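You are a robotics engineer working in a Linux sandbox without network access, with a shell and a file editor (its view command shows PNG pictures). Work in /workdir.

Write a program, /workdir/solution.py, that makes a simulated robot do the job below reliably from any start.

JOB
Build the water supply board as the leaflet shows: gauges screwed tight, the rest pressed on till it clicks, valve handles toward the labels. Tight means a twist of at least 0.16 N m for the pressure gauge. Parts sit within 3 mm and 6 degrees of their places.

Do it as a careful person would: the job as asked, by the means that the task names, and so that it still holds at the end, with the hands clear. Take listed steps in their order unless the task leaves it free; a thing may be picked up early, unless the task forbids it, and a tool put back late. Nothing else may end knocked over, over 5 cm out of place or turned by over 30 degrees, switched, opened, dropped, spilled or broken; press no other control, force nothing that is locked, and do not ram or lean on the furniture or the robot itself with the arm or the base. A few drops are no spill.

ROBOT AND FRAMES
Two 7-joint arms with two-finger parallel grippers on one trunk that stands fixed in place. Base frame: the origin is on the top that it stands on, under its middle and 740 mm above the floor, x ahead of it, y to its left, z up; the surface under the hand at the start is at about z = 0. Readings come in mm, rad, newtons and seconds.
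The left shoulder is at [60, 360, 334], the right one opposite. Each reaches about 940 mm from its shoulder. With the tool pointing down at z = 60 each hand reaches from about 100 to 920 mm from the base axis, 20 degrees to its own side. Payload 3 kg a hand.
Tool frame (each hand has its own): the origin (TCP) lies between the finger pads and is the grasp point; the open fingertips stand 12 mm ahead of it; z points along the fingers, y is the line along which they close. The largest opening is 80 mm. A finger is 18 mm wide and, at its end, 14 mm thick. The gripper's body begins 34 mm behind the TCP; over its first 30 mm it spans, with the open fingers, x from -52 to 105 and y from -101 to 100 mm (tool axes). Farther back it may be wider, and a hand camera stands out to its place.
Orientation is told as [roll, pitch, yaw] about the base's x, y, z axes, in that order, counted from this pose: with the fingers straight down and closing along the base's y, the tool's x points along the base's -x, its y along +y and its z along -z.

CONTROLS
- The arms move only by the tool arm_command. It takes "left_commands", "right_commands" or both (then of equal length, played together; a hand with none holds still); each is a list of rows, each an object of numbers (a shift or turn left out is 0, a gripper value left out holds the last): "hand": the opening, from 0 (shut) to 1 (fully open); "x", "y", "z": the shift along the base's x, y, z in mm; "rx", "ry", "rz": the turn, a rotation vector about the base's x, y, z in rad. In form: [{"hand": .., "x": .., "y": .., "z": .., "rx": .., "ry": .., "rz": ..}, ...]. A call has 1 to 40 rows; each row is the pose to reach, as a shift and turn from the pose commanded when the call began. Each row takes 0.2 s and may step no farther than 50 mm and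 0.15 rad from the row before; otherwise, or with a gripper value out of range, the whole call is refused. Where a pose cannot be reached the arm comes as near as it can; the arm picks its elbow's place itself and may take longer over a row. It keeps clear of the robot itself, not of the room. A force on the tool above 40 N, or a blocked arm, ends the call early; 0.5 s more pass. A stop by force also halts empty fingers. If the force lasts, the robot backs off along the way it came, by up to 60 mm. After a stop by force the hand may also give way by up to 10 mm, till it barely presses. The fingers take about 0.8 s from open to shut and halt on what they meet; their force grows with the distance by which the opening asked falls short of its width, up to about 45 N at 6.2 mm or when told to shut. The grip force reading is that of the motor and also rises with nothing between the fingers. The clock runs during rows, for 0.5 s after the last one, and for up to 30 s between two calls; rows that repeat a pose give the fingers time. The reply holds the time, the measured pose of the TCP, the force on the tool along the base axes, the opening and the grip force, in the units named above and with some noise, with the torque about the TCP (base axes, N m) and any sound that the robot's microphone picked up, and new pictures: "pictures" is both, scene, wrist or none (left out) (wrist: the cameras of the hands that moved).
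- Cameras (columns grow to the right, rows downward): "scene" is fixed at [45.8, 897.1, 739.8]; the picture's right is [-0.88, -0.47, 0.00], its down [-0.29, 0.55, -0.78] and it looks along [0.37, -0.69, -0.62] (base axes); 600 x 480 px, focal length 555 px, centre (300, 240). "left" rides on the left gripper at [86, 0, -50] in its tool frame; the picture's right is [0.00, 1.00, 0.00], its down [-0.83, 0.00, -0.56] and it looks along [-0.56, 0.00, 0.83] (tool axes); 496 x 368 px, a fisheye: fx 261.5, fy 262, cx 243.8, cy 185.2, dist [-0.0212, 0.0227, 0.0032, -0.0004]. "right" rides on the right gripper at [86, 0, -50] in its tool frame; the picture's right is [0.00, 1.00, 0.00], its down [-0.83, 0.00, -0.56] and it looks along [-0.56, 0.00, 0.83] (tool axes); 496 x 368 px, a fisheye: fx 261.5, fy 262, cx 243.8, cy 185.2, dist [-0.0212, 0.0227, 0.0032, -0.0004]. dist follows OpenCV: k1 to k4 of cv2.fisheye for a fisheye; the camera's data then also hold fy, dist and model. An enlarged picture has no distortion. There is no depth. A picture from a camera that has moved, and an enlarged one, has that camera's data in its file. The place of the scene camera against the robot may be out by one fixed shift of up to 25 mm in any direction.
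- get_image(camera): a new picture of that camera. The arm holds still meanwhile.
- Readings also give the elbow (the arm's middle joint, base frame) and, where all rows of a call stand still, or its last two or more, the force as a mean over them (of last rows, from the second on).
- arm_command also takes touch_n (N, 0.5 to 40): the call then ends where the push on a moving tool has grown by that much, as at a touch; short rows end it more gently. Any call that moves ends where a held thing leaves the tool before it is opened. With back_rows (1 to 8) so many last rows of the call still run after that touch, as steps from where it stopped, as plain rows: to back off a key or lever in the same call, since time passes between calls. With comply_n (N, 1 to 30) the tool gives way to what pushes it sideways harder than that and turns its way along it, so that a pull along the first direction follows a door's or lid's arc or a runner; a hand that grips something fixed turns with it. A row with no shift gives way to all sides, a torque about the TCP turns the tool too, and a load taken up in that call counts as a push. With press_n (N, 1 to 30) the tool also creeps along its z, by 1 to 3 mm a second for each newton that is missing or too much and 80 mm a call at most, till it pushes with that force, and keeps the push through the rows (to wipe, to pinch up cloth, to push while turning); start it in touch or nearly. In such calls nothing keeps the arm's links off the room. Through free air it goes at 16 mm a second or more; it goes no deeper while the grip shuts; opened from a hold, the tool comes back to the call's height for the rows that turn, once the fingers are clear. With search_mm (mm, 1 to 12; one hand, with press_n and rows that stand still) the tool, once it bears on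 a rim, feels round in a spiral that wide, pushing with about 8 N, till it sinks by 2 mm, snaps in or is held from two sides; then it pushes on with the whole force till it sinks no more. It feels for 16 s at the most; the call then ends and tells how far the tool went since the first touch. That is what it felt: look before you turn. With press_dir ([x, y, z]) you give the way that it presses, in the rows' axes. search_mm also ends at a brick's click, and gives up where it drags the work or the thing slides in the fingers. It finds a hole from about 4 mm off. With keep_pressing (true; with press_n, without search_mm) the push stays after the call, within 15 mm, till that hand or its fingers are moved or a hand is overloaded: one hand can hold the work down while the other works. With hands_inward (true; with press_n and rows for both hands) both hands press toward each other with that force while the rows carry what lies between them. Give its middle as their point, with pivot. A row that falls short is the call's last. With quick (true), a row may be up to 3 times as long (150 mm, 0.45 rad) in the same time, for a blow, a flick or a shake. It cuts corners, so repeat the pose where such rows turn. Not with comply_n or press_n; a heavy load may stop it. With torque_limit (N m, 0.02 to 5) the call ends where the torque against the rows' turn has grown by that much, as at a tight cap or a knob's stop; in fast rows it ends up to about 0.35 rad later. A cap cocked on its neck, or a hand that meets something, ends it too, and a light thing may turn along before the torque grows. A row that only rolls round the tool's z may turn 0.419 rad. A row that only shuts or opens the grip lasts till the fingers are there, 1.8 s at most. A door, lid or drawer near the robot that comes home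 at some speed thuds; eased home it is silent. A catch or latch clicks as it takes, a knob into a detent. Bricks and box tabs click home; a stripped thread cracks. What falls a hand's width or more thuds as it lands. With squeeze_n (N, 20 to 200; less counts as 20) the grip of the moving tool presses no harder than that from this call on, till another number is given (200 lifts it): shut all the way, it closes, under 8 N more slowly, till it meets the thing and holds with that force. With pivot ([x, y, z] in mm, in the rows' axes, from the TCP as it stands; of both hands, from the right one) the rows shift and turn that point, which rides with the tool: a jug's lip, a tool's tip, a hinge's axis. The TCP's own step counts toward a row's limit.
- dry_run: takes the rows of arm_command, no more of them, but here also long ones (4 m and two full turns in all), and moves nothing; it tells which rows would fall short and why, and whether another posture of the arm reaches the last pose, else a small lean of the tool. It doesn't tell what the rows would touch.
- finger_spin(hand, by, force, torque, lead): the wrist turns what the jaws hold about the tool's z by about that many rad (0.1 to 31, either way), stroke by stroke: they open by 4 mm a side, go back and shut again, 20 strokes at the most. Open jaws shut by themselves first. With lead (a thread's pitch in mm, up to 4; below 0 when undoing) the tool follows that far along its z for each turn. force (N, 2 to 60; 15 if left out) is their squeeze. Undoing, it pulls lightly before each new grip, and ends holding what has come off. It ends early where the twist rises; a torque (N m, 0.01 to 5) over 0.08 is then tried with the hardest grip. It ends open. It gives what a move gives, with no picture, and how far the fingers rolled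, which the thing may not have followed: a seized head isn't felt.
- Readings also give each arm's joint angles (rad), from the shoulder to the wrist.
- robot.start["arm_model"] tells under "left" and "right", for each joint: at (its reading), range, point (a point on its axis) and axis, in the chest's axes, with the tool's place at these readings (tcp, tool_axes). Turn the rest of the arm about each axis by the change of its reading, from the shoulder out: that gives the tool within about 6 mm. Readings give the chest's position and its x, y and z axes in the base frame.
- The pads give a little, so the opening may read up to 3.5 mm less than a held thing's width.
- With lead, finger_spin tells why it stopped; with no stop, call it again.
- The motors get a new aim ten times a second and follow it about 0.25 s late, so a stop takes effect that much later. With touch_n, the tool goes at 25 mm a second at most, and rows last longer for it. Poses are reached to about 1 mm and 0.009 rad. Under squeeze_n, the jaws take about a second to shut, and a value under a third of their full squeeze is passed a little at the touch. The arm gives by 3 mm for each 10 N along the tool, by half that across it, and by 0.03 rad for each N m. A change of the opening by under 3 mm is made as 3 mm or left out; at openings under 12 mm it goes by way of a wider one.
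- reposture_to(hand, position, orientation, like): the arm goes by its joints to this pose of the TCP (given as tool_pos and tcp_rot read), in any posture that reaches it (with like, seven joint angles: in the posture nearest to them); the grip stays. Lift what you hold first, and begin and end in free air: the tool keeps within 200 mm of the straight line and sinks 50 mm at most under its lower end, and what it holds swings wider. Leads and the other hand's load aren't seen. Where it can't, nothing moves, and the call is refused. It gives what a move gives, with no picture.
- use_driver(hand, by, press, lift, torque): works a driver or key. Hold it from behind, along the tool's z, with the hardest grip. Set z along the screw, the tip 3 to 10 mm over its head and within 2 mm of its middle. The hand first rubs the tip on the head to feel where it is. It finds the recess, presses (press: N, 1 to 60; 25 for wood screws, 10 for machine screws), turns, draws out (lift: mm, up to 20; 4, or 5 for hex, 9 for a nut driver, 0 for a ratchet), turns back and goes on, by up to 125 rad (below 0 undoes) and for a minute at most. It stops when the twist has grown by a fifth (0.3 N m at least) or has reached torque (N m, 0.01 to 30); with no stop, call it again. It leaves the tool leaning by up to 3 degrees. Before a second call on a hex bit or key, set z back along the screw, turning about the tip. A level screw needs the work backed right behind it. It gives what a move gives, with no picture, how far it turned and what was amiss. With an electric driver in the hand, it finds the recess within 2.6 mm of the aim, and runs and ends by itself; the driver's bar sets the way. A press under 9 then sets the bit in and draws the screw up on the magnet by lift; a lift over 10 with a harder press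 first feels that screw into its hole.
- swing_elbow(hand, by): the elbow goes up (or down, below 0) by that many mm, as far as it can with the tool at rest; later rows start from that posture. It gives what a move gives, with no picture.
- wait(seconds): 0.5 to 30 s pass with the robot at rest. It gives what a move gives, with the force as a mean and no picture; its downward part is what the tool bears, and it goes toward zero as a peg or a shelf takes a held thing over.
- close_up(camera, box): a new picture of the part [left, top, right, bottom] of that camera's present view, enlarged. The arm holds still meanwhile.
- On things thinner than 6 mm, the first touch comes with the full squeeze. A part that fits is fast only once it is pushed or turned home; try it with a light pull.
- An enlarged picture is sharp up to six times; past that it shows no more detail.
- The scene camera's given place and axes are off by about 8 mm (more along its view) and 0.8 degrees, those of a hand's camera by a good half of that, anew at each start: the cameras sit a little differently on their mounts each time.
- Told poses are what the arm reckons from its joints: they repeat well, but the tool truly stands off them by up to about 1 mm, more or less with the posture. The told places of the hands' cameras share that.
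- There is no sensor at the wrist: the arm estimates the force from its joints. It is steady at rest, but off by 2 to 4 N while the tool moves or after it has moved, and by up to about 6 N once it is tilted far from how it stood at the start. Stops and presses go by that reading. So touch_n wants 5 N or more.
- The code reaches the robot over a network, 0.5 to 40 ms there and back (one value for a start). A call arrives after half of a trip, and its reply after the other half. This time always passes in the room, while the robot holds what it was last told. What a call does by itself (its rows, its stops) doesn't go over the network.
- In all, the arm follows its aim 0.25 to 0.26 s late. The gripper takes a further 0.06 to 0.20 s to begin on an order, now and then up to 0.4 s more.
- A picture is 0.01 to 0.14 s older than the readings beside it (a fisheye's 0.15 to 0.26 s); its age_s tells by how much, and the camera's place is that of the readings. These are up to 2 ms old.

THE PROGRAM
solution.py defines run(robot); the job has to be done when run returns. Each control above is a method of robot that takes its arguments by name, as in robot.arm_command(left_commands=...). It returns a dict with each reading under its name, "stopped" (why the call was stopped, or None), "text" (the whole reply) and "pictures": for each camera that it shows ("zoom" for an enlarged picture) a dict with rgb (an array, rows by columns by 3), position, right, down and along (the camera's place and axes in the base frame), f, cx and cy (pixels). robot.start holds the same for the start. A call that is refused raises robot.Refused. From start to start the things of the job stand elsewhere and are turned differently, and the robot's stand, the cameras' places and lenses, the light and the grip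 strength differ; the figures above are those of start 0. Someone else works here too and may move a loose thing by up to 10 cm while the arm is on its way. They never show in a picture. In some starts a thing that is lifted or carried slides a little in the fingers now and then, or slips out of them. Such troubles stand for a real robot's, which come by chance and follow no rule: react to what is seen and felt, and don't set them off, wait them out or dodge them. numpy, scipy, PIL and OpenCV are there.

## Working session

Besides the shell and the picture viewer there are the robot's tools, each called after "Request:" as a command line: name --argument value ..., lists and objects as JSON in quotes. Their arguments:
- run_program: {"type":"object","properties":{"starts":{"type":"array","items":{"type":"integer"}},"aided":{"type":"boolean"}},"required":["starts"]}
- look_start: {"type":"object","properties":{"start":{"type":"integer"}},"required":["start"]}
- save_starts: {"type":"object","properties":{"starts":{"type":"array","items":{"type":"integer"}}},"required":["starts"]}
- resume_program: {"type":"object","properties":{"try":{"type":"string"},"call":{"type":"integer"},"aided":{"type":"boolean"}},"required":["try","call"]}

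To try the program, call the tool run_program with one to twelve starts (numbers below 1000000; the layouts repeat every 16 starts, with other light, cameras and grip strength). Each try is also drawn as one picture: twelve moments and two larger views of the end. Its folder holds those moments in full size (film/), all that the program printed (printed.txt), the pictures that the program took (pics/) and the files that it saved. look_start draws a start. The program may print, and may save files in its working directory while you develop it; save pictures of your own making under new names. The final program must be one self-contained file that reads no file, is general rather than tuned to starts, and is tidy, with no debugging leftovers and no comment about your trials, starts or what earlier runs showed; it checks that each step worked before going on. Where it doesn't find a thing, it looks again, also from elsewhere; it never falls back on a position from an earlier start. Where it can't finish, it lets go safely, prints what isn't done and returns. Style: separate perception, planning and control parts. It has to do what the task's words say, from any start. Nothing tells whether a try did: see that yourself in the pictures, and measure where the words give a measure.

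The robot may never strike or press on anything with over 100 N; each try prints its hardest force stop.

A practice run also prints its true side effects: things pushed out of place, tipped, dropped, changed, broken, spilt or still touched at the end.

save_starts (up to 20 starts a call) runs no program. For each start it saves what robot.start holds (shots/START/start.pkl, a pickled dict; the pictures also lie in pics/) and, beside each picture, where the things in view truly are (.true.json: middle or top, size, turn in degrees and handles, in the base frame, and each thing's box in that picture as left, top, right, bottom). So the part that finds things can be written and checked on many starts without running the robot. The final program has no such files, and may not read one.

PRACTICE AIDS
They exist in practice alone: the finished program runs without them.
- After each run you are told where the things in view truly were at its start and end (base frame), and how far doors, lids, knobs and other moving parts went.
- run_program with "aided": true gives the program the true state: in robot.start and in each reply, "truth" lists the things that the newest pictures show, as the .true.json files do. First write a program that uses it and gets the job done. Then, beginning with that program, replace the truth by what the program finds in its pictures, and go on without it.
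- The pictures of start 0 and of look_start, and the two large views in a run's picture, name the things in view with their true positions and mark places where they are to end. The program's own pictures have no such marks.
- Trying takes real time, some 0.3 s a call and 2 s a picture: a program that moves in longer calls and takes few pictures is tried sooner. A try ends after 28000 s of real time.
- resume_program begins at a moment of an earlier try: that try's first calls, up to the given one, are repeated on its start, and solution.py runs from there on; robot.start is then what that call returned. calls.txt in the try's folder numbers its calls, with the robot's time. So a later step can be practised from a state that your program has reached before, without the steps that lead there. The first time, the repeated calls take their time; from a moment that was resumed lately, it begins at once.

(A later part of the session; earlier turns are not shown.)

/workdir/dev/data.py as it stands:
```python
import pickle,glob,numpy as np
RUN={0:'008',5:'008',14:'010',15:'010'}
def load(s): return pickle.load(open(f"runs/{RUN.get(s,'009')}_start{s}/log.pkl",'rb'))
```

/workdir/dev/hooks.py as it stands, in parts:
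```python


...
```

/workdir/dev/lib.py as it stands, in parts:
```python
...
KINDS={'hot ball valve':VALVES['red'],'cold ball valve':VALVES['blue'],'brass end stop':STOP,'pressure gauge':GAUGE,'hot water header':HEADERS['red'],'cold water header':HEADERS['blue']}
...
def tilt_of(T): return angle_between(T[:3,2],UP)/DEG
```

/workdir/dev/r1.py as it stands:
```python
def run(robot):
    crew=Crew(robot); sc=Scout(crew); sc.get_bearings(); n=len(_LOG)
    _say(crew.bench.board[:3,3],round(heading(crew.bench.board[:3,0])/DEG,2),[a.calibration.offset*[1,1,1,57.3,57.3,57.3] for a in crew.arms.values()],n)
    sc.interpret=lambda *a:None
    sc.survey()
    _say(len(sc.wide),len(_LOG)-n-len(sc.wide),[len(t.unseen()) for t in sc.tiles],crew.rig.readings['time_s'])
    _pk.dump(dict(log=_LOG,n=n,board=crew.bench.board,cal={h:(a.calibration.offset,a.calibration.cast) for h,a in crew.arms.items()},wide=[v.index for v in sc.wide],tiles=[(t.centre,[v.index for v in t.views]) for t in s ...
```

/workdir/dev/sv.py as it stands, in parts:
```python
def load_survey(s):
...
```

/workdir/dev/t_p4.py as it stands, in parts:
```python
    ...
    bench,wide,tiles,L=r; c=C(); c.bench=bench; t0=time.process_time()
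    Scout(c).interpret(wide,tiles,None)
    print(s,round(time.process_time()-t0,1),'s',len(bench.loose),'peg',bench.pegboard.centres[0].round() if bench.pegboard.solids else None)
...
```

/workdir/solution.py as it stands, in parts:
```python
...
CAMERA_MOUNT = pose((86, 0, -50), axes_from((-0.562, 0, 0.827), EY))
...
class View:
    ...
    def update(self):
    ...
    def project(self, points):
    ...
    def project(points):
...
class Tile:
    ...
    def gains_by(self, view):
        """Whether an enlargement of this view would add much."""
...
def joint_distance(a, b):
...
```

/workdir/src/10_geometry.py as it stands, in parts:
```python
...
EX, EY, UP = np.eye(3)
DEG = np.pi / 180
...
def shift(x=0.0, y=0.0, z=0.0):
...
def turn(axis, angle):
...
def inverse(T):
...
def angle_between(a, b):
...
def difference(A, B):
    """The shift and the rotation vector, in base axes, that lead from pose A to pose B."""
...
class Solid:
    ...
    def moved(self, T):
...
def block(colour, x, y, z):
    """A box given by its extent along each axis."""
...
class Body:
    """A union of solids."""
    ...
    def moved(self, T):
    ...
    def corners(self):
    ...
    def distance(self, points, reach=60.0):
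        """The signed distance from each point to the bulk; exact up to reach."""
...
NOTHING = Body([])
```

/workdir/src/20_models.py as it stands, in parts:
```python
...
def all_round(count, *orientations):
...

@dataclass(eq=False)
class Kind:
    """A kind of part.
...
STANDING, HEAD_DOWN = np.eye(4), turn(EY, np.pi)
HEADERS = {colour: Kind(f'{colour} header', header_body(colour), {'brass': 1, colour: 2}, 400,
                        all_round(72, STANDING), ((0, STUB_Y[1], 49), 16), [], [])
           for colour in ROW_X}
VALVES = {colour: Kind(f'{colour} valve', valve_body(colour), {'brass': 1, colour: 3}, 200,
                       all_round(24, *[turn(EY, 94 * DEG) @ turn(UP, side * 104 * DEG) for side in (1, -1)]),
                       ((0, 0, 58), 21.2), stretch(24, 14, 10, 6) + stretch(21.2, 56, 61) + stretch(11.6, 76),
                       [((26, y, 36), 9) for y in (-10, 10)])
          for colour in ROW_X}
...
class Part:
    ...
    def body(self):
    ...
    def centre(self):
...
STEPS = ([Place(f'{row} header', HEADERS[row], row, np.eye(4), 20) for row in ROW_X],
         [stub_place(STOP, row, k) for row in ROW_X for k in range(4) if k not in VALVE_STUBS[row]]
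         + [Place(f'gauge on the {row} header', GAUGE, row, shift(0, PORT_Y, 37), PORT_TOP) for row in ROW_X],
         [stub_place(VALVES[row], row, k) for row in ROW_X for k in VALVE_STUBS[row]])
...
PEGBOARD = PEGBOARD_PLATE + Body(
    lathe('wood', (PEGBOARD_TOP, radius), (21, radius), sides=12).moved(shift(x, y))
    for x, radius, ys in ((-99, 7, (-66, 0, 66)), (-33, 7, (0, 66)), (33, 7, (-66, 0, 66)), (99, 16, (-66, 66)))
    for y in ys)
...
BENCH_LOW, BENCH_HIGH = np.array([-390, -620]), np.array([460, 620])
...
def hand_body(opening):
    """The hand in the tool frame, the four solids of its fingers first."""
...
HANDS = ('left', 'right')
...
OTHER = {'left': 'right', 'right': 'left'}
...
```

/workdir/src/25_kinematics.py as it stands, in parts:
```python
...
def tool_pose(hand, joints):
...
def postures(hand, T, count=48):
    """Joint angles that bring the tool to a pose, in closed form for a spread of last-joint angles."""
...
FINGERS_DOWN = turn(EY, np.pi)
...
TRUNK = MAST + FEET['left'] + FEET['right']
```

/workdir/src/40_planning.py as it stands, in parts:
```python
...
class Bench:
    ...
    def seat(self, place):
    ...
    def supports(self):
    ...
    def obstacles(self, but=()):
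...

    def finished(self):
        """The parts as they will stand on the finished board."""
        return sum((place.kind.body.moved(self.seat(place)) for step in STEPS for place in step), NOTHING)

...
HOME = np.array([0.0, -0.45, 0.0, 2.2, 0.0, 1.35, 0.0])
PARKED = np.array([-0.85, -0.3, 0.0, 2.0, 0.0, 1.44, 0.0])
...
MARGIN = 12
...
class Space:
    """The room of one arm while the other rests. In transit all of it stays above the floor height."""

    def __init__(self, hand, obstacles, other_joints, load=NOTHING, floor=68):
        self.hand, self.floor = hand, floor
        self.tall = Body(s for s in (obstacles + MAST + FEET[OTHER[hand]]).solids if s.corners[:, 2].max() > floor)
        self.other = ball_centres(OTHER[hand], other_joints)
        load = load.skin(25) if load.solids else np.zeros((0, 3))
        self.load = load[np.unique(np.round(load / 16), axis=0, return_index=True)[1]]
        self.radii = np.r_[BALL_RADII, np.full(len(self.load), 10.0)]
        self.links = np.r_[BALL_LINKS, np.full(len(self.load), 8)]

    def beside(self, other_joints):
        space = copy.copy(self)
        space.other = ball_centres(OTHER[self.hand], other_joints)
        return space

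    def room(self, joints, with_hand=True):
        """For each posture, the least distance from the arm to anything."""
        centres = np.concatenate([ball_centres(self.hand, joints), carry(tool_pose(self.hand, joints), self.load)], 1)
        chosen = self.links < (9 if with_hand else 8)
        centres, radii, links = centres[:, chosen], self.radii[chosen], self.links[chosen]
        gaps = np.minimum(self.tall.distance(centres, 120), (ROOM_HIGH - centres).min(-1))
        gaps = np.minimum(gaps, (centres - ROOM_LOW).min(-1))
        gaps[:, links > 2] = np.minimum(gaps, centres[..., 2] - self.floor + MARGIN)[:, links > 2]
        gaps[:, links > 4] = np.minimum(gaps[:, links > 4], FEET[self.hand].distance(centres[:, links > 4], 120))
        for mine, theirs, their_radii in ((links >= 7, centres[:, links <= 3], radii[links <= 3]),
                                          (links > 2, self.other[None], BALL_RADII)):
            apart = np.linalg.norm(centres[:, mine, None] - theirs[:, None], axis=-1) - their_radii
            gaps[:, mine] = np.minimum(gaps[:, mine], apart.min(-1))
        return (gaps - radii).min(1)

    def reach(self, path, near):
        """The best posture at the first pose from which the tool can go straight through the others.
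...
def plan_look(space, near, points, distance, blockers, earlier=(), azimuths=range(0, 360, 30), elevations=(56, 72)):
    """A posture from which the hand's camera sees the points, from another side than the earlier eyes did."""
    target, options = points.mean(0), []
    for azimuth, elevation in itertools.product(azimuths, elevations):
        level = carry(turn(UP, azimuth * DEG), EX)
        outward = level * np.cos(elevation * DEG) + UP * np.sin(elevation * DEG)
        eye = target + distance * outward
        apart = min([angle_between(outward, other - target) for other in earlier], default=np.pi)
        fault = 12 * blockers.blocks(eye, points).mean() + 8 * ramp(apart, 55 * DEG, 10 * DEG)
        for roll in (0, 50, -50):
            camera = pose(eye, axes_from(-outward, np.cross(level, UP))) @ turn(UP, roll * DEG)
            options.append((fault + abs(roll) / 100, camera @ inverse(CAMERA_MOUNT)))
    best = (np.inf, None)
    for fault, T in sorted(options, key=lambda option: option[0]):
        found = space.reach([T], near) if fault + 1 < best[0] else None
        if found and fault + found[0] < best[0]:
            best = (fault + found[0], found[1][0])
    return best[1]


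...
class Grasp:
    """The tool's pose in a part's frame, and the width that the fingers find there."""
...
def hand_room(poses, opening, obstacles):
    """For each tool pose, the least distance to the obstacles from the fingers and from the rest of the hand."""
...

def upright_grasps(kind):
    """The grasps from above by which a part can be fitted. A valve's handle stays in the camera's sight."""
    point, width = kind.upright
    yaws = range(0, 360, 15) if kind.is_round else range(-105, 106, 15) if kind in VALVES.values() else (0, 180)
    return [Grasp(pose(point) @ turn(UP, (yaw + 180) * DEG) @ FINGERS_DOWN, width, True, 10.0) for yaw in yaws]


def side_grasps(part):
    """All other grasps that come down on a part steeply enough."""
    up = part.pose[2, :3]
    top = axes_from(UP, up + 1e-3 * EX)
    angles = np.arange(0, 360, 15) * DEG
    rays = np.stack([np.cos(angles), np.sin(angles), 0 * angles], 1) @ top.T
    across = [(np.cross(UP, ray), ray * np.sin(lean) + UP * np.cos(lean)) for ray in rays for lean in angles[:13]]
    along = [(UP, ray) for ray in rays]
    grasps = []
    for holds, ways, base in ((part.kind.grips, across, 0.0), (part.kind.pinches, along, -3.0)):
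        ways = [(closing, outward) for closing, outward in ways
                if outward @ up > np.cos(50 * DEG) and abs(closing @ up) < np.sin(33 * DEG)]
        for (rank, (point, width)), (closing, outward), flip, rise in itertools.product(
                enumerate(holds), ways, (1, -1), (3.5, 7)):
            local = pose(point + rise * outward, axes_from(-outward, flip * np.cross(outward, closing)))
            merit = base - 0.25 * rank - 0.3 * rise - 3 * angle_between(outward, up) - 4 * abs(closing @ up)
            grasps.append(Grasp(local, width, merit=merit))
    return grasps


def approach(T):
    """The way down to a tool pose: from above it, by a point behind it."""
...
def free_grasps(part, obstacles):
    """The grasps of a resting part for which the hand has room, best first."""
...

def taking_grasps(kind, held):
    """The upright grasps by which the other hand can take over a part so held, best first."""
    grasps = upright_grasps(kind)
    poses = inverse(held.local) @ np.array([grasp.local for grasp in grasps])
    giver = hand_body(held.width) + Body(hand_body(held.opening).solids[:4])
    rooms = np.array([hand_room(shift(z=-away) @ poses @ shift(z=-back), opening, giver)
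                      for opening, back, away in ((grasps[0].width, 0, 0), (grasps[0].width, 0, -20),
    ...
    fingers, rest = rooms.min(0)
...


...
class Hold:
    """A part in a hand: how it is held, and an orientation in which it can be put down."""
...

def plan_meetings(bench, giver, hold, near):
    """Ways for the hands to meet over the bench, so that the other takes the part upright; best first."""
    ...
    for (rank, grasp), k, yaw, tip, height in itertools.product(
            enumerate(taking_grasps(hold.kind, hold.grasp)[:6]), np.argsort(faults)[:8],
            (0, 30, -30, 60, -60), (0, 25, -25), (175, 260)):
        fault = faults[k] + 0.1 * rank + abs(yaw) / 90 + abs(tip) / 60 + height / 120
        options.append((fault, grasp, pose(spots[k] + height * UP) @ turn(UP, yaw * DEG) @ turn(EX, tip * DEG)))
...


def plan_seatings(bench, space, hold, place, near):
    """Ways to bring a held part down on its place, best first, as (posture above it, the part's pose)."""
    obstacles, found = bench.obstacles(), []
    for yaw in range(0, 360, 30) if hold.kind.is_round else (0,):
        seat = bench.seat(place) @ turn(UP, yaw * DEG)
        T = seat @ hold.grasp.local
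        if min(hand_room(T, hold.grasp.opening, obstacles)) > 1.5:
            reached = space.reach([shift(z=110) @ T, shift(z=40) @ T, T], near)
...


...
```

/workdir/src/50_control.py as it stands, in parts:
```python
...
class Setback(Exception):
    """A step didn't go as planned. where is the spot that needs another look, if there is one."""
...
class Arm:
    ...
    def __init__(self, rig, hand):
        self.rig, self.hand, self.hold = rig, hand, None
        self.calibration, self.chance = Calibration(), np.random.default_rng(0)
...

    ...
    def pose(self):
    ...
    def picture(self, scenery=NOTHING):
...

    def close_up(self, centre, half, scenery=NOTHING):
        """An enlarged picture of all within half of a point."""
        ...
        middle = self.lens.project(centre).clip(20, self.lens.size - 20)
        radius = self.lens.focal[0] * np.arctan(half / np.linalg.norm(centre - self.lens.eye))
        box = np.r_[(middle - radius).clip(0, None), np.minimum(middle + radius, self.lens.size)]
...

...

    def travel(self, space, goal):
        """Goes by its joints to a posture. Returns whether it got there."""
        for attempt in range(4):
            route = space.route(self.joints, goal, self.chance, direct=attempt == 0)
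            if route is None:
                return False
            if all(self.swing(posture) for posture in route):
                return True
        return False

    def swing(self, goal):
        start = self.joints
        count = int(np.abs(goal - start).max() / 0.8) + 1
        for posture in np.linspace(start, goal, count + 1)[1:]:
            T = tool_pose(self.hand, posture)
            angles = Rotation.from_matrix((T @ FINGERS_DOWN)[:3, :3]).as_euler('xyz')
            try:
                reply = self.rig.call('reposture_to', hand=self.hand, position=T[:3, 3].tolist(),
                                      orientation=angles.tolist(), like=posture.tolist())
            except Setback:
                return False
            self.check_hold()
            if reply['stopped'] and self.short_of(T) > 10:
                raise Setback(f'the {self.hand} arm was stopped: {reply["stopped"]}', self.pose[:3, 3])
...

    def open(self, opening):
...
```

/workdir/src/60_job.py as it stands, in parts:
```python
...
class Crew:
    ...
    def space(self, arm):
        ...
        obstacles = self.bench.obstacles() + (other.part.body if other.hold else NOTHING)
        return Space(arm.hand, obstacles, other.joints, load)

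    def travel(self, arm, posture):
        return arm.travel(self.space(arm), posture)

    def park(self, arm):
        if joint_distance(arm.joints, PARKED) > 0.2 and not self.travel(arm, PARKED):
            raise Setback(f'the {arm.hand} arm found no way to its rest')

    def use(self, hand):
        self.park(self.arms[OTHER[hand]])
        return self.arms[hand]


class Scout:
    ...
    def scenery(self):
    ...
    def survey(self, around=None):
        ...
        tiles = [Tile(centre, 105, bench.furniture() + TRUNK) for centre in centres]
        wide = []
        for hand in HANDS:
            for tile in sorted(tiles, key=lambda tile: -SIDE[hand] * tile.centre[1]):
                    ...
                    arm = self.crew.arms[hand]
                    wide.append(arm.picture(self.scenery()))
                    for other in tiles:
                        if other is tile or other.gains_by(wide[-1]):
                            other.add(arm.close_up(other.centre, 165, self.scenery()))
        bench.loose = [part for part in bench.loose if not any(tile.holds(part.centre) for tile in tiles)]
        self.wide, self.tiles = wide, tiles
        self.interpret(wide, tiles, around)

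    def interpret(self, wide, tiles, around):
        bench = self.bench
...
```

```bash
cd /workdir; python - <<'E'
s=open('src/40_planning.py').read()

# --- upright grasps, taking grasps, picks
a=s.index("def upright_grasps(kind):"); b=s.index("def side_grasps(part):")
s=s[:a]+'''def upright_grasps(kind):
    """The grasps from above by which a part can be fitted. Those are best that show the camera a valve's handle."""
    point, width = kind.upright
    yaws = (0, 180) if kind in HEADERS.values() else range(-165, 181, 15)
    return [Grasp(pose(point) @ turn(UP, (yaw + 180) * DEG) @ FINGERS_DOWN, width, True,
                  10.0 - (0 if kind.is_round else abs(yaw) / 90)) for yaw in yaws]


'''+s[b:]
a=s.index("def taking_grasps(kind, held):"); b=s.index("@dataclass\nclass Hold:")
s=s[:a]+'''def taking_grasps(grasps, held):
    """Those of the grasps by which the other hand can take over a part so held, best first.

    Fingers that close across the giver's are best: between them the two pairs of pads set the part straight.
    """
    if not grasps:
        return []
    poses = inverse(held.local) @ np.array([grasp.local for grasp in grasps])
    giver = hand_body(held.width) + Body(hand_body(held.opening).solids[:4])
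    rooms = np.array([hand_room(shift(z=-away) @ poses @ shift(z=-back), opening, giver)
                      for opening, back, away in ((grasps[0].width, 0, 0), (grasps[0].width, 0, -20),
                                                  (grasps[0].opening, 0, 0), (grasps[0].opening, 20, 0))])
    fingers, rest = rooms.min(0)
    merits = (np.minimum(fingers, 4) + 0.2 * np.minimum(rest, 15) - 5 * np.abs(poses[:, 1, 1])
              + [grasp.merit for grasp in grasps])
    return [grasps[k] for k in np.argsort(-merits, kind='stable') if fingers[k] > 2 and rest[k] > 6]


def seating_grasps(bench, place):
    """For each hand, the upright grasps with which it can reach a place."""
    grasps, found = upright_grasps(place.kind), {}
    for hand in HANDS:
        space = Space(hand, bench.obstacles(), PARKED)
        if place.kind.is_round:
            found[hand] = grasps if plan_seatings(bench, space, grasps[0], place, HOME) else []
        else:
            found[hand] = [grasp for grasp in grasps if plan_seatings(bench, space, grasp, place, HOME)]
    return found


@dataclass
class Pick:
    hand: str
    part: Part
    grasp: Grasp
    posture: np.ndarray

    @property
    def tool(self):
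        return self.part.pose @ self.grasp.local

    def resembles(self, other):
        move, rotation = difference(self.tool, other.tool)
        return self.hand == other.hand and np.linalg.norm(move) < 12 and np.linalg.norm(rotation) < 20 * DEG


def plan_picks(part, obstacles, finals=None):
    """Ways to pick up a part, best first.

    With finals, the grasps by which each hand can fit it, only those that are one of them or lead to one.
    """
    def serves(hand, grasp):
        if finals is None:
            return True
        if grasp.upright:
            return any(np.allclose(grasp.local, final.local) for final in finals[hand])
        return bool(taking_grasps(finals[OTHER[hand]], grasp))

    spaces = {hand: Space(hand, obstacles, PARKED) for hand in HANDS}
    for grasp in itertools.islice(free_grasps(part, obstacles + TRUNK), 250):
        reached = {hand: spaces[hand].reach(approach(part.pose @ grasp.local), HOME) for hand in HANDS}
        for hand in sorted(filter(reached.get, HANDS), key=lambda hand: reached[hand][0]):
            if serves(hand, grasp):
                yield Pick(hand, part, grasp, reached[hand][1][0])


'''+s[b:]
s=s.replace("def plan_meetings(bench, giver, hold, near):","def plan_meetings(bench, giver, hold, finals, near):")
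s=s.replace("enumerate(taking_grasps(hold.kind, hold.grasp)[:6])","enumerate(taking_grasps(finals, hold.grasp)[:4])")
s=s.replace("fault = faults[k] + 0.1 * rank +","fault = faults[k] + 0.6 * rank +")
s=s.replace("def plan_seatings(bench, space, hold, place, near):","def plan_seatings(bench, space, grasp, place, near):")
s=s.replace("for yaw in range(0, 360, 30) if hold.kind.is_round else (0,):","for yaw in range(0, 360, 30) if place.kind.is_round else (0,):")
s=s.replace("        T = seat @ hold.grasp.local\n        if min(hand_room(T, hold.grasp.opening, obstacles)) > 1.5:","        T = seat @ grasp.local\n        if min(hand_room(T, grasp.opening, obstacles)) > 1.5:")

# --- a load stays over the bench
s=s.replace('''    """The room of one arm while the other rests. In transit all of it stays above the floor height."""

    def __init__(self, hand, obstacles, other_joints, load=NOTHING, floor=68):
        self.hand, self.floor = hand, floor
''','''    """The room of one arm while the other rests.

    In transit all of the arm stays above the floor height, and its load within the lane.
    """

    def __init__(self, hand, obstacles, other_joints, load=NOTHING, lane=NOTHING, floor=68):
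        self.hand, self.lane, self.floor = hand, lane, floor
''')
s=s.replace("        return (gaps - radii).min(1)\n","""        room = (gaps - radii).min(1)
        if with_hand and len(self.load):
            room = np.minimum(room, 2 * MARGIN - self.lane.distance(centres[:, -len(self.load):].mean(1), 500))
        return room
""")
s=s.replace("    def finished(self):",'''    def lane(self):
        """Where things are carried: so that one that slips doesn't fall far, nor off the bench."""
        return Body([block('', *zip(BENCH_LOW + 50, BENCH_HIGH - 50), (0, 300))]).moved(self.board)

    def finished(self):''')
s=s.replace("        apart = min([angle_between(outward, other - target)","        if eye[0] < 70:\n            continue\n        apart = min([angle_between(outward, other - target)")
open('src/40_planning.py','w').write(s)

s=open('src/20_models.py').read()
s=s.replace("for side in (1, -1)]),\n","for side in (1, -1)])\n                       + all_round(12, STANDING),\n")
open('src/20_models.py','w').write(s)
E
cat > dev/t_g1.py <<'E'
exec(open('/workdir/dev/lib.py').read()); exec(open('/workdir/dev/sv.py').read())
BYNAME={k.name:k for k in KINDS.values()}
def bench_of(s):
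    bench=load_survey(s)[0]; inv=pickle.load(open(f'my/inv{s}.pkl','rb')); bench.pegboard=PEGBOARD.moved(inv[-1][1])
    bench.loose=[Part(BYNAME[n],T) for n,T in inv[:-1]]; return bench
def gdesc(p):
    g=p.grasp; T=p.tool
    return f"{p.hand[0]} {'UP' if g.upright else 'side'} w{g.width:.0f}+{g.spare:.0f} at{g.local[:3,3].round().astype(int).tolist()} tilt{angle_between(T[:3,2],-UP)/DEG:.0f} m{g.merit:.1f}"
if __name__=='__main__':
  for s in map(int,sys.argv[1:]):
    bench=bench_of(s); print('start',s,bench.board[:2,3].round())
    for step in STEPS:
        for place in step:
            t0=time.process_time(); finals=seating_grasps(bench,place); t1=time.process_time()
            cands=[p for p in bench.loose if p.kind is place.kind]
            for part in cands:
                pk=next(plan_picks(part,bench.obstacles([part]),finals),None)
                if pk: break
                print('      no pick',part.kind.name,part.centre.round(),round(tilt_of(part.pose)),'any:',next(plan_picks(part,bench.obstacles([part])),None) is not None)
            t2=time.process_time(); m=''
            bench.loose.remove(part)
            if pk and not pk.grasp.upright:
                mt=next(plan_meetings(bench,pk.hand,Hold(part.kind,pk.grasp,None),finals[OTHER[pk.hand]],pk.posture),None)
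                m='NO MEETING' if mt is None else f"meet{tool_pose(pk.hand,mt.giving_posture)[:3,3].round().astype(int).tolist()} x{abs(pk.grasp.local[:3,1]@mt.grasp.local[:3,1]):.2f} m{mt.grasp.merit:.1f}"
            print(f"  {place.kind.name:11s} {len(finals['left']):2d}/{len(finals['right']):2d}",part.centre.round().astype(int)[:2],gdesc(pk) if pk else 'NONE',m,f'{t1-t0:.1f} {t2-t1:.1f} {time.process_time()-t2:.1f}',flush=True)
            bench.fitted[place]=Part(place.kind,bench.seat(place))
E
export OMP_NUM_THREADS=1 OPENBLAS_NUM_THREADS=1; (python dev/t_g1.py 0 1 2 3 > my/a.txt 2>&1 &  python dev/t_g1.py 4 5 7 8 > my/b.txt 2>&1; wait); cat my/a.txt my/b.txt
```

```text
start 0 [330.  -5.]
  red header   2/ 2 [ 363 -288] l UP w16+12 at[0, -12, 49] tilt0 m21.8  0.1 0.0 0.0
  blue header  2/ 2 [ 452 -403] r UP w16+12 at[0, -12, 49] tilt0 m21.8  0.1 0.0 0.0
      no pick end stop [523. 184.  16.] 90 any: False
      no pick end stop [292. 280.  20.] 96 any: True
  end stop    24/24 [297 505] l side w24+12 at[-7, 0, 5] tilt15 m7.9 meet[407, -298, 255] x0.00 m10.0 0.3 7.5 1.0
      no pick end stop [523. 184.  16.] 90 any: False
      no pick end stop [292. 280.  20.] 96 any: True
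  end stop    24/24 [292 280] NONE  0.3 6.5 0.0
      no pick end stop [523. 184.  16.] 90 any: False
  end stop    24/24 [523 184] NONE  0.3 1.2 0.0
      no pick gauge [475.   3.  24.] 0 any: True
      no pick gauge [604. 272.  26.] 0 any: True
  gauge       24/24 [604 272] NONE  0.3 17.7 0.0
      no pick gauge [475.   3.  24.] 0 any: True
  gauge       24/24 [475   3] NONE  0.4 7.2 0.0
  red valve   24/24 [342 359] l side w9+12 at[28, -13, 36] tilt16 m6.4 meet[391, -283, 179] x0.00 m8.5 0.8 2.1 1.0
  red valve   24/24 [656 355] l side w24+12 at[1, 3, 14] tilt4 m10.3 meet[407, -283, 147] x0.70 m9.7 0.9 0.5 1.1
  blue valve  24/24 [197 202] r side w24+7 at[2, 7, 12] tilt19 m6.1 meet[408, 274, 143] x0.86 m9.5 0.8 1.3 1.1
  blue valve  24/24 [234 274] r side w24+12 at[0, 3, 13] tilt12 m10.1 meet[385, 268, 170] x0.76 m9.5 0.8 1.3 1.4
  blue valve  24/24 [487 562] l side w24+12 at[1, -3, 14] tilt4 m10.5 meet[407, -283, 147] x0.70 m9.7 0.8 0.5 1.2
start 1 [ 330. -104.]
  red header   2/ 2 [ 360 -377] l UP w16+12 at[0, -12, 49] tilt0 m21.8  0.1 0.0 0.0
      no pick blue header [ 306. -445.   32.] 0 any: False
  blue header  2/ 2 [ 306 -445] NONE  0.1 0.1 0.0
  end stop    24/24 [348 170] l side w24+12 at[-7, 0, 5] tilt15 m7.2 meet[408, 316, 253] x0.00 m10.0 0.3 1.5 0.9
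  end stop    24/24 [432 228] r side w24+12 at[-7, 0, 5] tilt15 m8.1 meet[314, 191, 177] x0.00 m10.0 0.3 1.6 1.0
  end stop    24/24 [441 421] l side w24+12 at[-3, 0, 6] tilt4 m10.5 meet[408, 224, 251] x0.06 m10.0 0.3 0.4 0.8
      no pick gauge [178.  29.  23.] 90 any: True
  gauge       24/24 [475  49] l UP w48+12 at[0, 0, 35] tilt0 m21.8  0.3 8.7 0.0
      no pick gauge [178.  29.  23.] 90 any: True
  gauge       24/24 [178  29] NONE  0.3 6.6 0.0
  red valve   24/24 [176 134] r side w24+12 at[1, 3, 14] tilt6 m10.4 meet[387, 171, 162] x0.74 m9.7 0.8 1.0 1.1
  red valve   24/24 [584 221] r side w9+12 at[28, 13, 36] tilt30 m5.6 meet[397, 261, 179] x0.00 m8.5 0.7 1.3 0.9
      no pick blue valve [ 480. -100.   18.] 96 any: False
      no pick blue valve [ 18. 191.  16.] 94 any: False
  blue valve  24/24 [177 283] r side w9+12 at[28, 13, 36] tilt16 m6.4 meet[391, 264, 176] x0.00 m8.2 0.7 6.6 1.1
      no pick blue valve [ 480. -100.   18.] 96 any: False
      no pick blue valve [ 18. 191.  16.] 94 any: False
  blue valve  24/24 [ 18 191] NONE  0.8 5.5 0.0
      no pick blue valve [ 480. -100.   18.] 96 any: False
  blue valve  14/ 0 [ 480 -100] NONE  0.5 3.1 0.0
start 2 [ 280. -155.]
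      no pick red header [ 228. -474.   31.] 0 any: False
  red header   2/ 2 [ 228 -474] NONE  0.1 0.1 0.0
      no pick blue header [ 263. -597.   31.] 0 any: True
  blue header  2/ 0 [ 263 -597] NONE  0.0 0.1 0.0
      no pick end stop [454.   4.  11.] 97 any: False
      no pick end stop [455.  66.  11.] 95 any: False
  end stop    24/24 [431 337] r side w24+12 at[-3, -1, 6] tilt10 m9.6 meet[348, 231, 174] x0.06 m10.0 0.3 3.9 1.0
      no pick end stop [454.   4.  11.] 97 any: False
      no pick end stop [455.  66.  11.] 95 any: False
  end stop    24/24 [455  66] NONE  0.3 2.9 0.0
      no pick end stop [454.   4.  11.] 97 any: False
  end stop    24/ 0 [454   4] NONE  0.2 1.4 0.0
  gauge       24/24 [415 180] l UP w48+12 at[0, 0, 35] tilt0 m21.8  0.4 2.6 0.0
  gauge       24/24 [511 264] l UP w48+12 at[0, 0, 35] tilt0 m21.8  0.3 1.1 0.0
  red valve   24/24 [ 82 166] l side w9+12 at[32, 14, 36] tilt45 m1.3 meet[381, 189, 166] x0.00 m8.7 0.8 2.1 1.3
  red valve   24/24 [322  64] l side w24+12 at[-1, 3, 15] tilt7 m9.4 meet[371, 182, 228] x0.96 m9.3 0.8 1.1 1.1
  blue valve  23/24 [86 75] l side w24+12 at[1, -3, 9] tilt11 m9.9 meet[392, 267, 148] x0.02 m9.8 0.8 0.9 1.2
  blue valve   4/ 0 [241  75] r side w24+12 at[-3, -6, 16] tilt26 m5.2 meet[441, 206, 161] x0.83 m8.3 0.3 3.0 1.2
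      no pick blue valve [250. 310.  13.] 89 any: True
  blue valve   0/ 0 [250 310] NONE  0.3 2.3 0.0
start 3 [ 330. -105.]
  red header   2/ 2 [ 479 -300] r UP w16+12 at[0, -12, 49] tilt0 m21.8  0.1 0.0 0.0
  blue header  2/ 2 [ 308 -532] r UP w16+12 at[0, -12, 49] tilt0 m21.8  0.1 0.0 0.0
  end stop    24/24 [313 307] r side w24+12 at[-3, 0, 6] tilt6 m10.4 meet[405, 280, 167] x0.02 m10.0 0.4 1.0 1.0
      no pick end stop [260. 284.  13.] 102 any: True
  end stop    24/24 [242 329] l side w24+12 at[-7, 0, 5] tilt15 m8.9 meet[405, 315, 169] x0.00 m10.0 0.3 2.3 0.9
      no pick end stop [260. 284.  13.] 102 any: True
  end stop    24/24 [260 284] NONE  0.3 5.1 0.0
  gauge       24/24 [481  30] l UP w48+12 at[0, 0, 35] tilt0 m20.3  0.4 2.5 0.0
  gauge       24/24 [425 239] l UP w48+12 at[0, 0, 35] tilt0 m21.8  0.3 3.2 0.0
  red valve   24/24 [176  92] r side w9+12 at[28, 17, 36] tilt4 m5.9 meet[383, 175, 176] x0.00 m8.3 0.8 1.1 1.2
  red valve   24/24 [444 336] l side w24+12 at[0, 3, 13] tilt1 m10.6 meet[418, 228, 137] x0.78 m9.5 0.8 1.1 1.2
  blue valve  24/24 [153 262] r side w24+12 at[1, -6, 2] tilt26 m6.1 meet[361, 270, 153] x0.02 m9.8 0.8 0.8 1.2
  blue valve  24/23 [492 209] l side w24+12 at[1, 3, 10] tilt4 m10.2 meet[424, 238, 144] x0.02 m9.8 0.7 0.8 1.0
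  blue valve  14/ 0 [468 380] r side w9+12 at[28, -13, 36] tilt30 m5.8 meet[417, 260, 180] x0.00 m8.2 0.3 4.8 1.3
start 4 [ 329. -105.]
  red header   2/ 2 [ 344 -418] r UP w16+12 at[0, -12, 49] tilt0 m21.8  0.1 0.0 0.0
  blue header  2/ 2 [ 260 -561] r UP w16+12 at[0, -12, 49] tilt0 m21.8  0.1 0.0 0.0
      no pick end stop [90. -2. 11.] 94 any: True
  end stop    24/24 [155 166] l side w24+12 at[-3, 0, 10] tilt15 m6.7 meet[408, 308, 254] x0.00 m10.0 0.3 4.5 0.9
      no pick end stop [90. -2. 11.] 94 any: True
      no pick end stop [622. 231.   9.] 103 any: True
  end stop    24/24 [622 231] NONE  0.3 3.5 0.0
      no pick end stop [90. -2. 11.] 94 any: True
  end stop    24/24 [90 -2] NONE  0.3 1.7 0.0
  gauge       24/24 [ 457 -266] r UP w48+12 at[0, 0, 35] tilt0 m20.6  0.3 2.4 0.0
      no pick gauge [517. 311.  23.] 90 any: True
  gauge       24/24 [517 311] NONE  0.3 13.7 0.0
  red valve   24/24 [314 287] r side w24+12 at[2, 7, 6] tilt4 m7.3 meet[382, 162, 163] x0.02 m9.8 0.8 1.0 1.2
  red valve   24/24 [373 358] r side w24+12 at[2, -3, 14] tilt5 m10.4 meet[408, 351, 146] x0.69 m9.8 0.7 0.8 1.0
  blue valve  24/24 [474  56] l side w24+12 at[2, 7, 10] tilt26 m3.9 meet[441, 226, 145] x0.01 m9.8 0.7 1.3 1.0
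  blue valve  24/24 [409 245] r side w24+12 at[2, 7, 6] tilt4 m7.6 meet[408, 343, 142] x0.02 m9.8 0.7 0.7 1.1
      no pick blue valve [207. 369.  11.] 94 any: True
  blue valve  14/ 0 [207 369] NONE  0.4 1.2 0.0
start 5 [330.  95.]
  red header   2/ 2 [ 303 -200] l UP w16+12 at[0, -12, 49] tilt0 m21.8  0.1 0.0 0.0
  blue header  2/ 2 [ 388 -358] l UP w16+12 at[0, -12, 49] tilt4 m21.8  0.1 0.0 0.0
  end stop    24/24 [446 408] l side w24+12 at[-3, 0, 6] tilt15 m9.2 meet[398, -201, 174] x0.00 m10.0 0.3 1.5 0.9
      no pick end stop [655. 360.   9.] 90 any: False
  end stop    24/24 [541 585] l side w24+12 at[-7, 0, 5] tilt15 m7.4 meet[397, -200, 177] x0.04 m10.0 0.3 1.5 1.1
      no pick end stop [655. 360.   9.] 90 any: False
  end stop    24/24 [655 360] NONE  0.3 0.5 0.0
      no pick gauge [153. 526.  19.] 0 any: False
  gauge       24/24 [476 663] l side w48+12 at[-6, 0, 20] tilt30 m5.8 meet[407, -200, 257] x0.00 m10.0 0.3 15.9 0.9
      no pick gauge [153. 526.  19.] 0 any: False
  gauge        0/24 [153 526] NONE  0.2 8.3 0.0
  red valve   24/24 [377 310] r side w24+12 at[0, 3, 14] tilt1 m10.7 meet[407, -339, 146] x0.74 m9.5 0.7 1.1 0.8
  red valve   24/24 [329 399] l side w9+12 at[28, 13, 36] tilt16 m6.3 meet[424, -183, 177] x0.00 m8.2 0.7 2.8 1.0
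  blue valve  24/24 [131 459] l side w9+12 at[29, 12, 36] tilt45 m4.8 meet[412, -268, 181] x0.00 m8.3 0.7 0.6 1.1
  blue valve  24/24 [351 578] l side w24+12 at[1, -3, 14] tilt4 m10.5 meet[386, -180, 163] x0.70 m9.7 0.7 0.7 1.1
  blue valve  24/24 [434 612] l side w24+12 at[1, -3, 14] tilt4 m10.5 meet[386, -180, 163] x0.70 m9.7 0.8 0.6 1.3
start 7 [330.  -5.]
  red header   2/ 2 [ 454 -276] r UP w16+12 at[0, -12, 49] tilt0 m21.8  0.1 0.0 0.0
      no pick blue header [ 318. -410.   31.] 0 any: False
  blue header  2/ 2 [ 318 -410] NONE  0.1 0.1 0.0
      no pick end stop [103. 200.  15.] 99 any: True
      no pick end stop [465. 187.  14.] 90 any: False
      no pick end stop [289. 525.  12.] 90 any: True
  end stop    24/24 [289 525] NONE  0.4 8.7 0.0
      no pick end stop [103. 200.  15.] 99 any: True
      no pick end stop [465. 187.  14.] 90 any: False
  end stop    24/24 [465 187] NONE  0.4 5.9 0.0
      no pick end stop [103. 200.  15.] 99 any: True
  end stop    24/24 [103 200] NONE  0.3 3.7 0.0
  gauge       24/24 [375 306] r UP w48+12 at[0, 0, 35] tilt0 m21.8  0.3 3.5 0.0
  gauge       24/24 [395 519] l UP w48+12 at[0, 0, 35] tilt0 m21.8  0.3 1.3 0.0
      no pick red valve [145. 242.  10.] 94 any: True
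      no pick red valve [560. 251.  17.] 94 any: True
  red valve   24/24 [560 251] NONE  0.8 3.8 0.0
      no pick red valve [145. 242.  10.] 94 any: True
  red valve   24/24 [145 242] NONE  0.9 1.9 0.0
      no pick blue valve [473. 117.  20.] 94 any: False
  blue valve  24/24 [403 369] r side w9+12 at[28, 13, 36] tilt17 m6.1 meet[390, 273, 178] x0.00 m8.2 0.8 7.3 1.2
      no pick blue valve [473. 117.  20.] 94 any: False
  blue valve  24/24 [388 228] l side w24+12 at[-1, 3, 13] tilt4 m9.6 meet[408, 331, 137] x0.81 m9.5 0.9 4.7 1.3
      no pick blue valve [473. 117.  20.] 94 any: False
  blue valve  24/24 [473 117] NONE  0.8 2.7 0.0
start 8 [330.  45.]
  red header   2/ 2 [ 324 -197] l UP w16+12 at[0, -12, 49] tilt0 m21.8  0.1 0.0 0.0
  blue header  2/ 2 [ 532 -352] r UP w16+12 at[0, -12, 49] tilt0 m21.8  0.1 0.0 0.0
      no pick end stop [118. 170.   7.] 90 any: True
      no pick end stop [517. 217.  10.] 95 any: False
      no pick end stop [615. 363.  13.] 99 any: True
  end stop    24/24 [615 363] NONE  0.3 3.9 0.0
      no pick end stop [118. 170.   7.] 90 any: True
      no pick end stop [517. 217.  10.] 95 any: False
  end stop    24/24 [517 217] NONE  0.3 3.1 0.0
      no pick end stop [118. 170.   7.] 90 any: True
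  end stop    24/24 [118 170] NONE  0.3 1.8 0.0
      no pick gauge [464.  -8.  23.] 0 any: True
  gauge       24/24 [312 528] l UP w48+12 at[0, 0, 35] tilt6 m21.8  0.3 10.1 0.0
      no pick gauge [464.  -8.  23.] 0 any: True
  gauge       24/24 [464  -8] NONE  0.3 8.4 0.0
  red valve   24/24 [475 107] l side w24+12 at[0, 7, 10] tilt20 m5.3 meet[407, -317, 146] x0.00 m8.0 0.7 1.2 1.1
  red valve   24/24 [479 537] l side w24+12 at[1, 3, 14] tilt4 m10.5 meet[407, -233, 147] x0.70 m9.7 0.8 0.5 0.9
      no pick blue valve [184. 191.  11.] 94 any: True
  blue valve  24/24 [328 297] r side w9+12 at[28, 13, 36] tilt16 m6.4 meet[390, 324, 177] x0.00 m8.2 0.7 4.5 1.0
      no pick blue valve [184. 191.  11.] 94 any: True
  blue valve  24/24 [234 313] r side w24+12 at[0, 3, 6] tilt5 m3.9 meet[407, 307, 161] x0.07 m10.0 0.7 4.5 1.1
      no pick blue valve [184. 191.  11.] 94 any: True
  blue valve  24/24 [184 191] NONE  0.8 2.1 0.0
```

```bash
cd /workdir; cat > dev/t_g2.py <<'E'
import sys; argv=sys.argv; __name__='x'
exec(open('/workdir/dev/t_g1.py').read())
# vertical-tool reach
for z in (15,50,130,160,240):
    rs=[r for r in range(100,950,10) if any(len(postures('left',pose((60+r,360,z))@turn(UP,y)@FINGERS_DOWN)) for y in (0,1.5,3,-1.5))]
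    sp=Space('left',NOTHING,PARKED,floor=-100)
    r2=[r for r in range(100,950,10) if any(sp.reach([pose((60+r,360,z))@turn(UP,y)@FINGERS_DOWN],HOME) for y in (0,1.5,3,-1.5))]
    print(z,rs[0],rs[-1],r2[0],r2[-1])
from collections import Counter
def why(space,path):
    o=postures(space.hand,path[0])
    if not len(o): return 'ik0'
    if space.room(o).max()<=MARGIN: return 'room0'
    for T in path[1:]:
        o=postures(space.hand,T,144)
        if not len(o): return 'ik1'
        if space.room(o,False).max()<MARGIN: return 'room1'
    return 'ok' if space.reach(path,HOME) else 'cost'
for s,xy in ((0,(523,184)),(0,(292,280)),(0,(475,3)),(1,(178,29)),(1,(480,-100)),(1,(18,191)),(2,(454,4)),(2,(250,310)),(4,(90,-2)),(5,(655,360)),(5,(153,526)),(7,(289,525)),(7,(145,242)),(7,(560,251)),(7,(473,117))):
    bench=bench_of(s); part=min(bench.loose,key=lambda p:np.linalg.norm(p.centre[:2]-xy)); obs=bench.obstacles([part])
    G=list(free_grasps(part,obs+TRUNK)); U=upright_grasps(part.kind)
    S=[g for g in G if g.upright or taking_grasps(U,g)]
    low=bench.supports().distance(part.body.corners()).min()
    print(s,part.kind.name,xy,'gap %.1f'%low,'free',len(G),'serve',len(S),end=' ')
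    for h in HANDS:
        sp=Space(h,obs,PARKED); print(h[0],dict(Counter(why(sp,approach(part.pose@g.local)) for g in (S or G)[:40])),end=' ')
    print(flush=True)
E
python dev/t_g2.py
```

```text
Traceback (most recent call last):
  File "/workdir/dev/t_g2.py", line 8, in <module>
    print(z,rs[0],rs[-1],r2[0],r2[-1])
                         ~~^^^
IndexError: list index out of range
```

```bash
cd /workdir; sed -i 's/print(z,rs\[0\],rs\[-1\],r2\[0\],r2\[-1\])/print(z,rs[0],rs[-1],r2[:1],r2[-1:])/' dev/t_g2.py; python dev/t_g2.py
```

```text
15 110 790 [] []
50 120 800 [160] [800]
130 140 800 [160] [800]
160 130 800 [160] [800]
240 230 790 [250] [790]
0 end stop (523, 184) gap 3.8 free 0 serve 0 l {} r {} 
0 end stop (292, 280) gap -1.6 free 64 serve 0 l {'cost': 19, 'ok': 21} r {'ok': 40} 
0 gauge (475, 3) gap 0.9 free 220 serve 6 l {'ok': 6} r {'ok': 6} 
1 gauge (178, 29) gap -0.4 free 172 serve 0 l {'room0': 14, 'ok': 23, 'cost': 3} r {'room0': 14, 'ok': 26} 
1 blue valve (480, -100) gap -3.1 free 11 serve 11 l {'ok': 11} r {'ok': 11} 
1 blue valve (18, 191) gap 1.3 free 64 serve 13 l {'room0': 12, 'ik0': 1} r {'room0': 13} 
2 end stop (454, 4) gap -2.1 free 0 serve 0 l {} r {} 
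2 blue valve (250, 310) gap -2.8 free 60 serve 20 l {'cost': 8, 'room0': 12} r {'room0': 16, 'ok': 4} 
4 end stop (90, -2) gap -0.7 free 10 serve 0 l {'ok': 8, 'room0': 2} r {'ok': 8, 'room0': 2} 
5 end stop (655, 360) gap -2.9 free 0 serve 0 l {} r {} 
5 gauge (153, 526) gap -3.5 free 1396 serve 48 l {'cost': 22, 'room0': 18} r {'ik0': 40} 
7 end stop (289, 525) gap -0.9 free 72 serve 0 l {'ok': 40} r {'ik0': 40} 
7 red valve (145, 242) gap -5.2 free 12 serve 0 l {'ik0': 4, 'room0': 4, 'ok': 4} r {'room0': 6, 'ok': 6} 
7 red valve (560, 251) gap 1.0 free 2 serve 0 l {'ok': 2} r {'ok': 2} 
7 blue valve (473, 117) gap -4.3 free 2 serve 2 l {'ok': 2} r {'ok': 2} 
```

```bash
cd /workdir; python - <<'E'
s=open('src/50_control.py').read()
old=s[s.index("    def close_up(self"):s.index("        radius = self.lens.focal")]
new='''    def sight(self, scenery=NOTHING):
        """The camera as it now stands, without a new picture."""
        self.lens.told, self.lens.cover = self.pose @ CAMERA_MOUNT, self.rig.body() + scenery
        self.lens.update()
        return self.lens

    def close_up(self, centre, half, scenery=NOTHING):
        """An enlarged picture of all within half of a point."""
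        middle = self.sight().project(centre).clip(20, self.lens.size - 20)
'''
s=s.replace(old,new)
s=s.replace("self.rig, self.hand, self.hold = rig, hand, None","self.rig, self.hand, self.hold, self.trail = rig, hand, None, []")
old=s[s.index("    def travel(self"):s.index("            T = tool_pose(self.hand, posture)")]
new='''    def travel(self, space, goal):
        """Goes by its joints to a posture. Returns whether it got there."""
        for attempt in range(4):
            route = space.route(self.joints, goal, self.chance, direct=attempt == 0)
            if route is None:
                return False
            for posture in route:
                self.trail.append(self.joints)
                if not self.swing(posture):
                    break
            else:
                return True
        return False

    def step_back(self):
        """Retraces its last swing. Returns whether there was one."""
        return bool(self.trail) and self.swing(self.trail.pop())

    def swing(self, goal):
        start = self.joints
        count = int(np.abs(goal - start).max() / 0.8) + 1
        for posture in np.linspace(start, goal, count + 1)[1:]:
'''
s=s.replace(old,new)
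open('src/50_control.py','w').write(s)
s=open('src/60_job.py').read()
old=s[s.index("    def park(self"):s.index("    def use(self")]
new='''    def park(self, arm):
        while joint_distance(arm.joints, PARKED) > 0.2 and not self.travel(arm, PARKED):
            if not arm.step_back():
                raise Setback(f'the {arm.hand} arm found no way to its rest')
        arm.trail.clear()

'''
s=s.replace(old,new)
s=s.replace("return Space(arm.hand, obstacles, other.joints, load)","return Space(arm.hand, obstacles, other.joints, load, self.bench.lane())")
s=s.replace("        wide = []\n","").replace("                    wide.append(arm.picture(self.scenery()))\n","                    sight = arm.sight(self.scenery())\n").replace("other.gains_by(wide[-1])","other.gains_by(sight)")
s=s.replace("        self.wide, self.tiles = wide, tiles\n        self.interpret(wide, tiles, around)","        self.tiles = tiles\n        self.interpret(tiles, around)").replace("def interpret(self, wide, tiles, around)","def interpret(self, tiles, around)")
open('src/60_job.py','w').write(s)
s=open('dev/r1.py').read()
s=s.replace("len(sc.wide),len(_LOG)-n-len(sc.wide)","len(_LOG)-n").replace("wide=[v.index for v in sc.wide]","wide=[]")
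open('dev/r1.py','w').write(s)
E
sed -i 's/interpret(wide,tiles,None)/interpret(tiles,None)/' dev/t_p4.py; cat src/*.py dev/hooks.py dev/r1.py > solution.py
```

```text
(no output)
```

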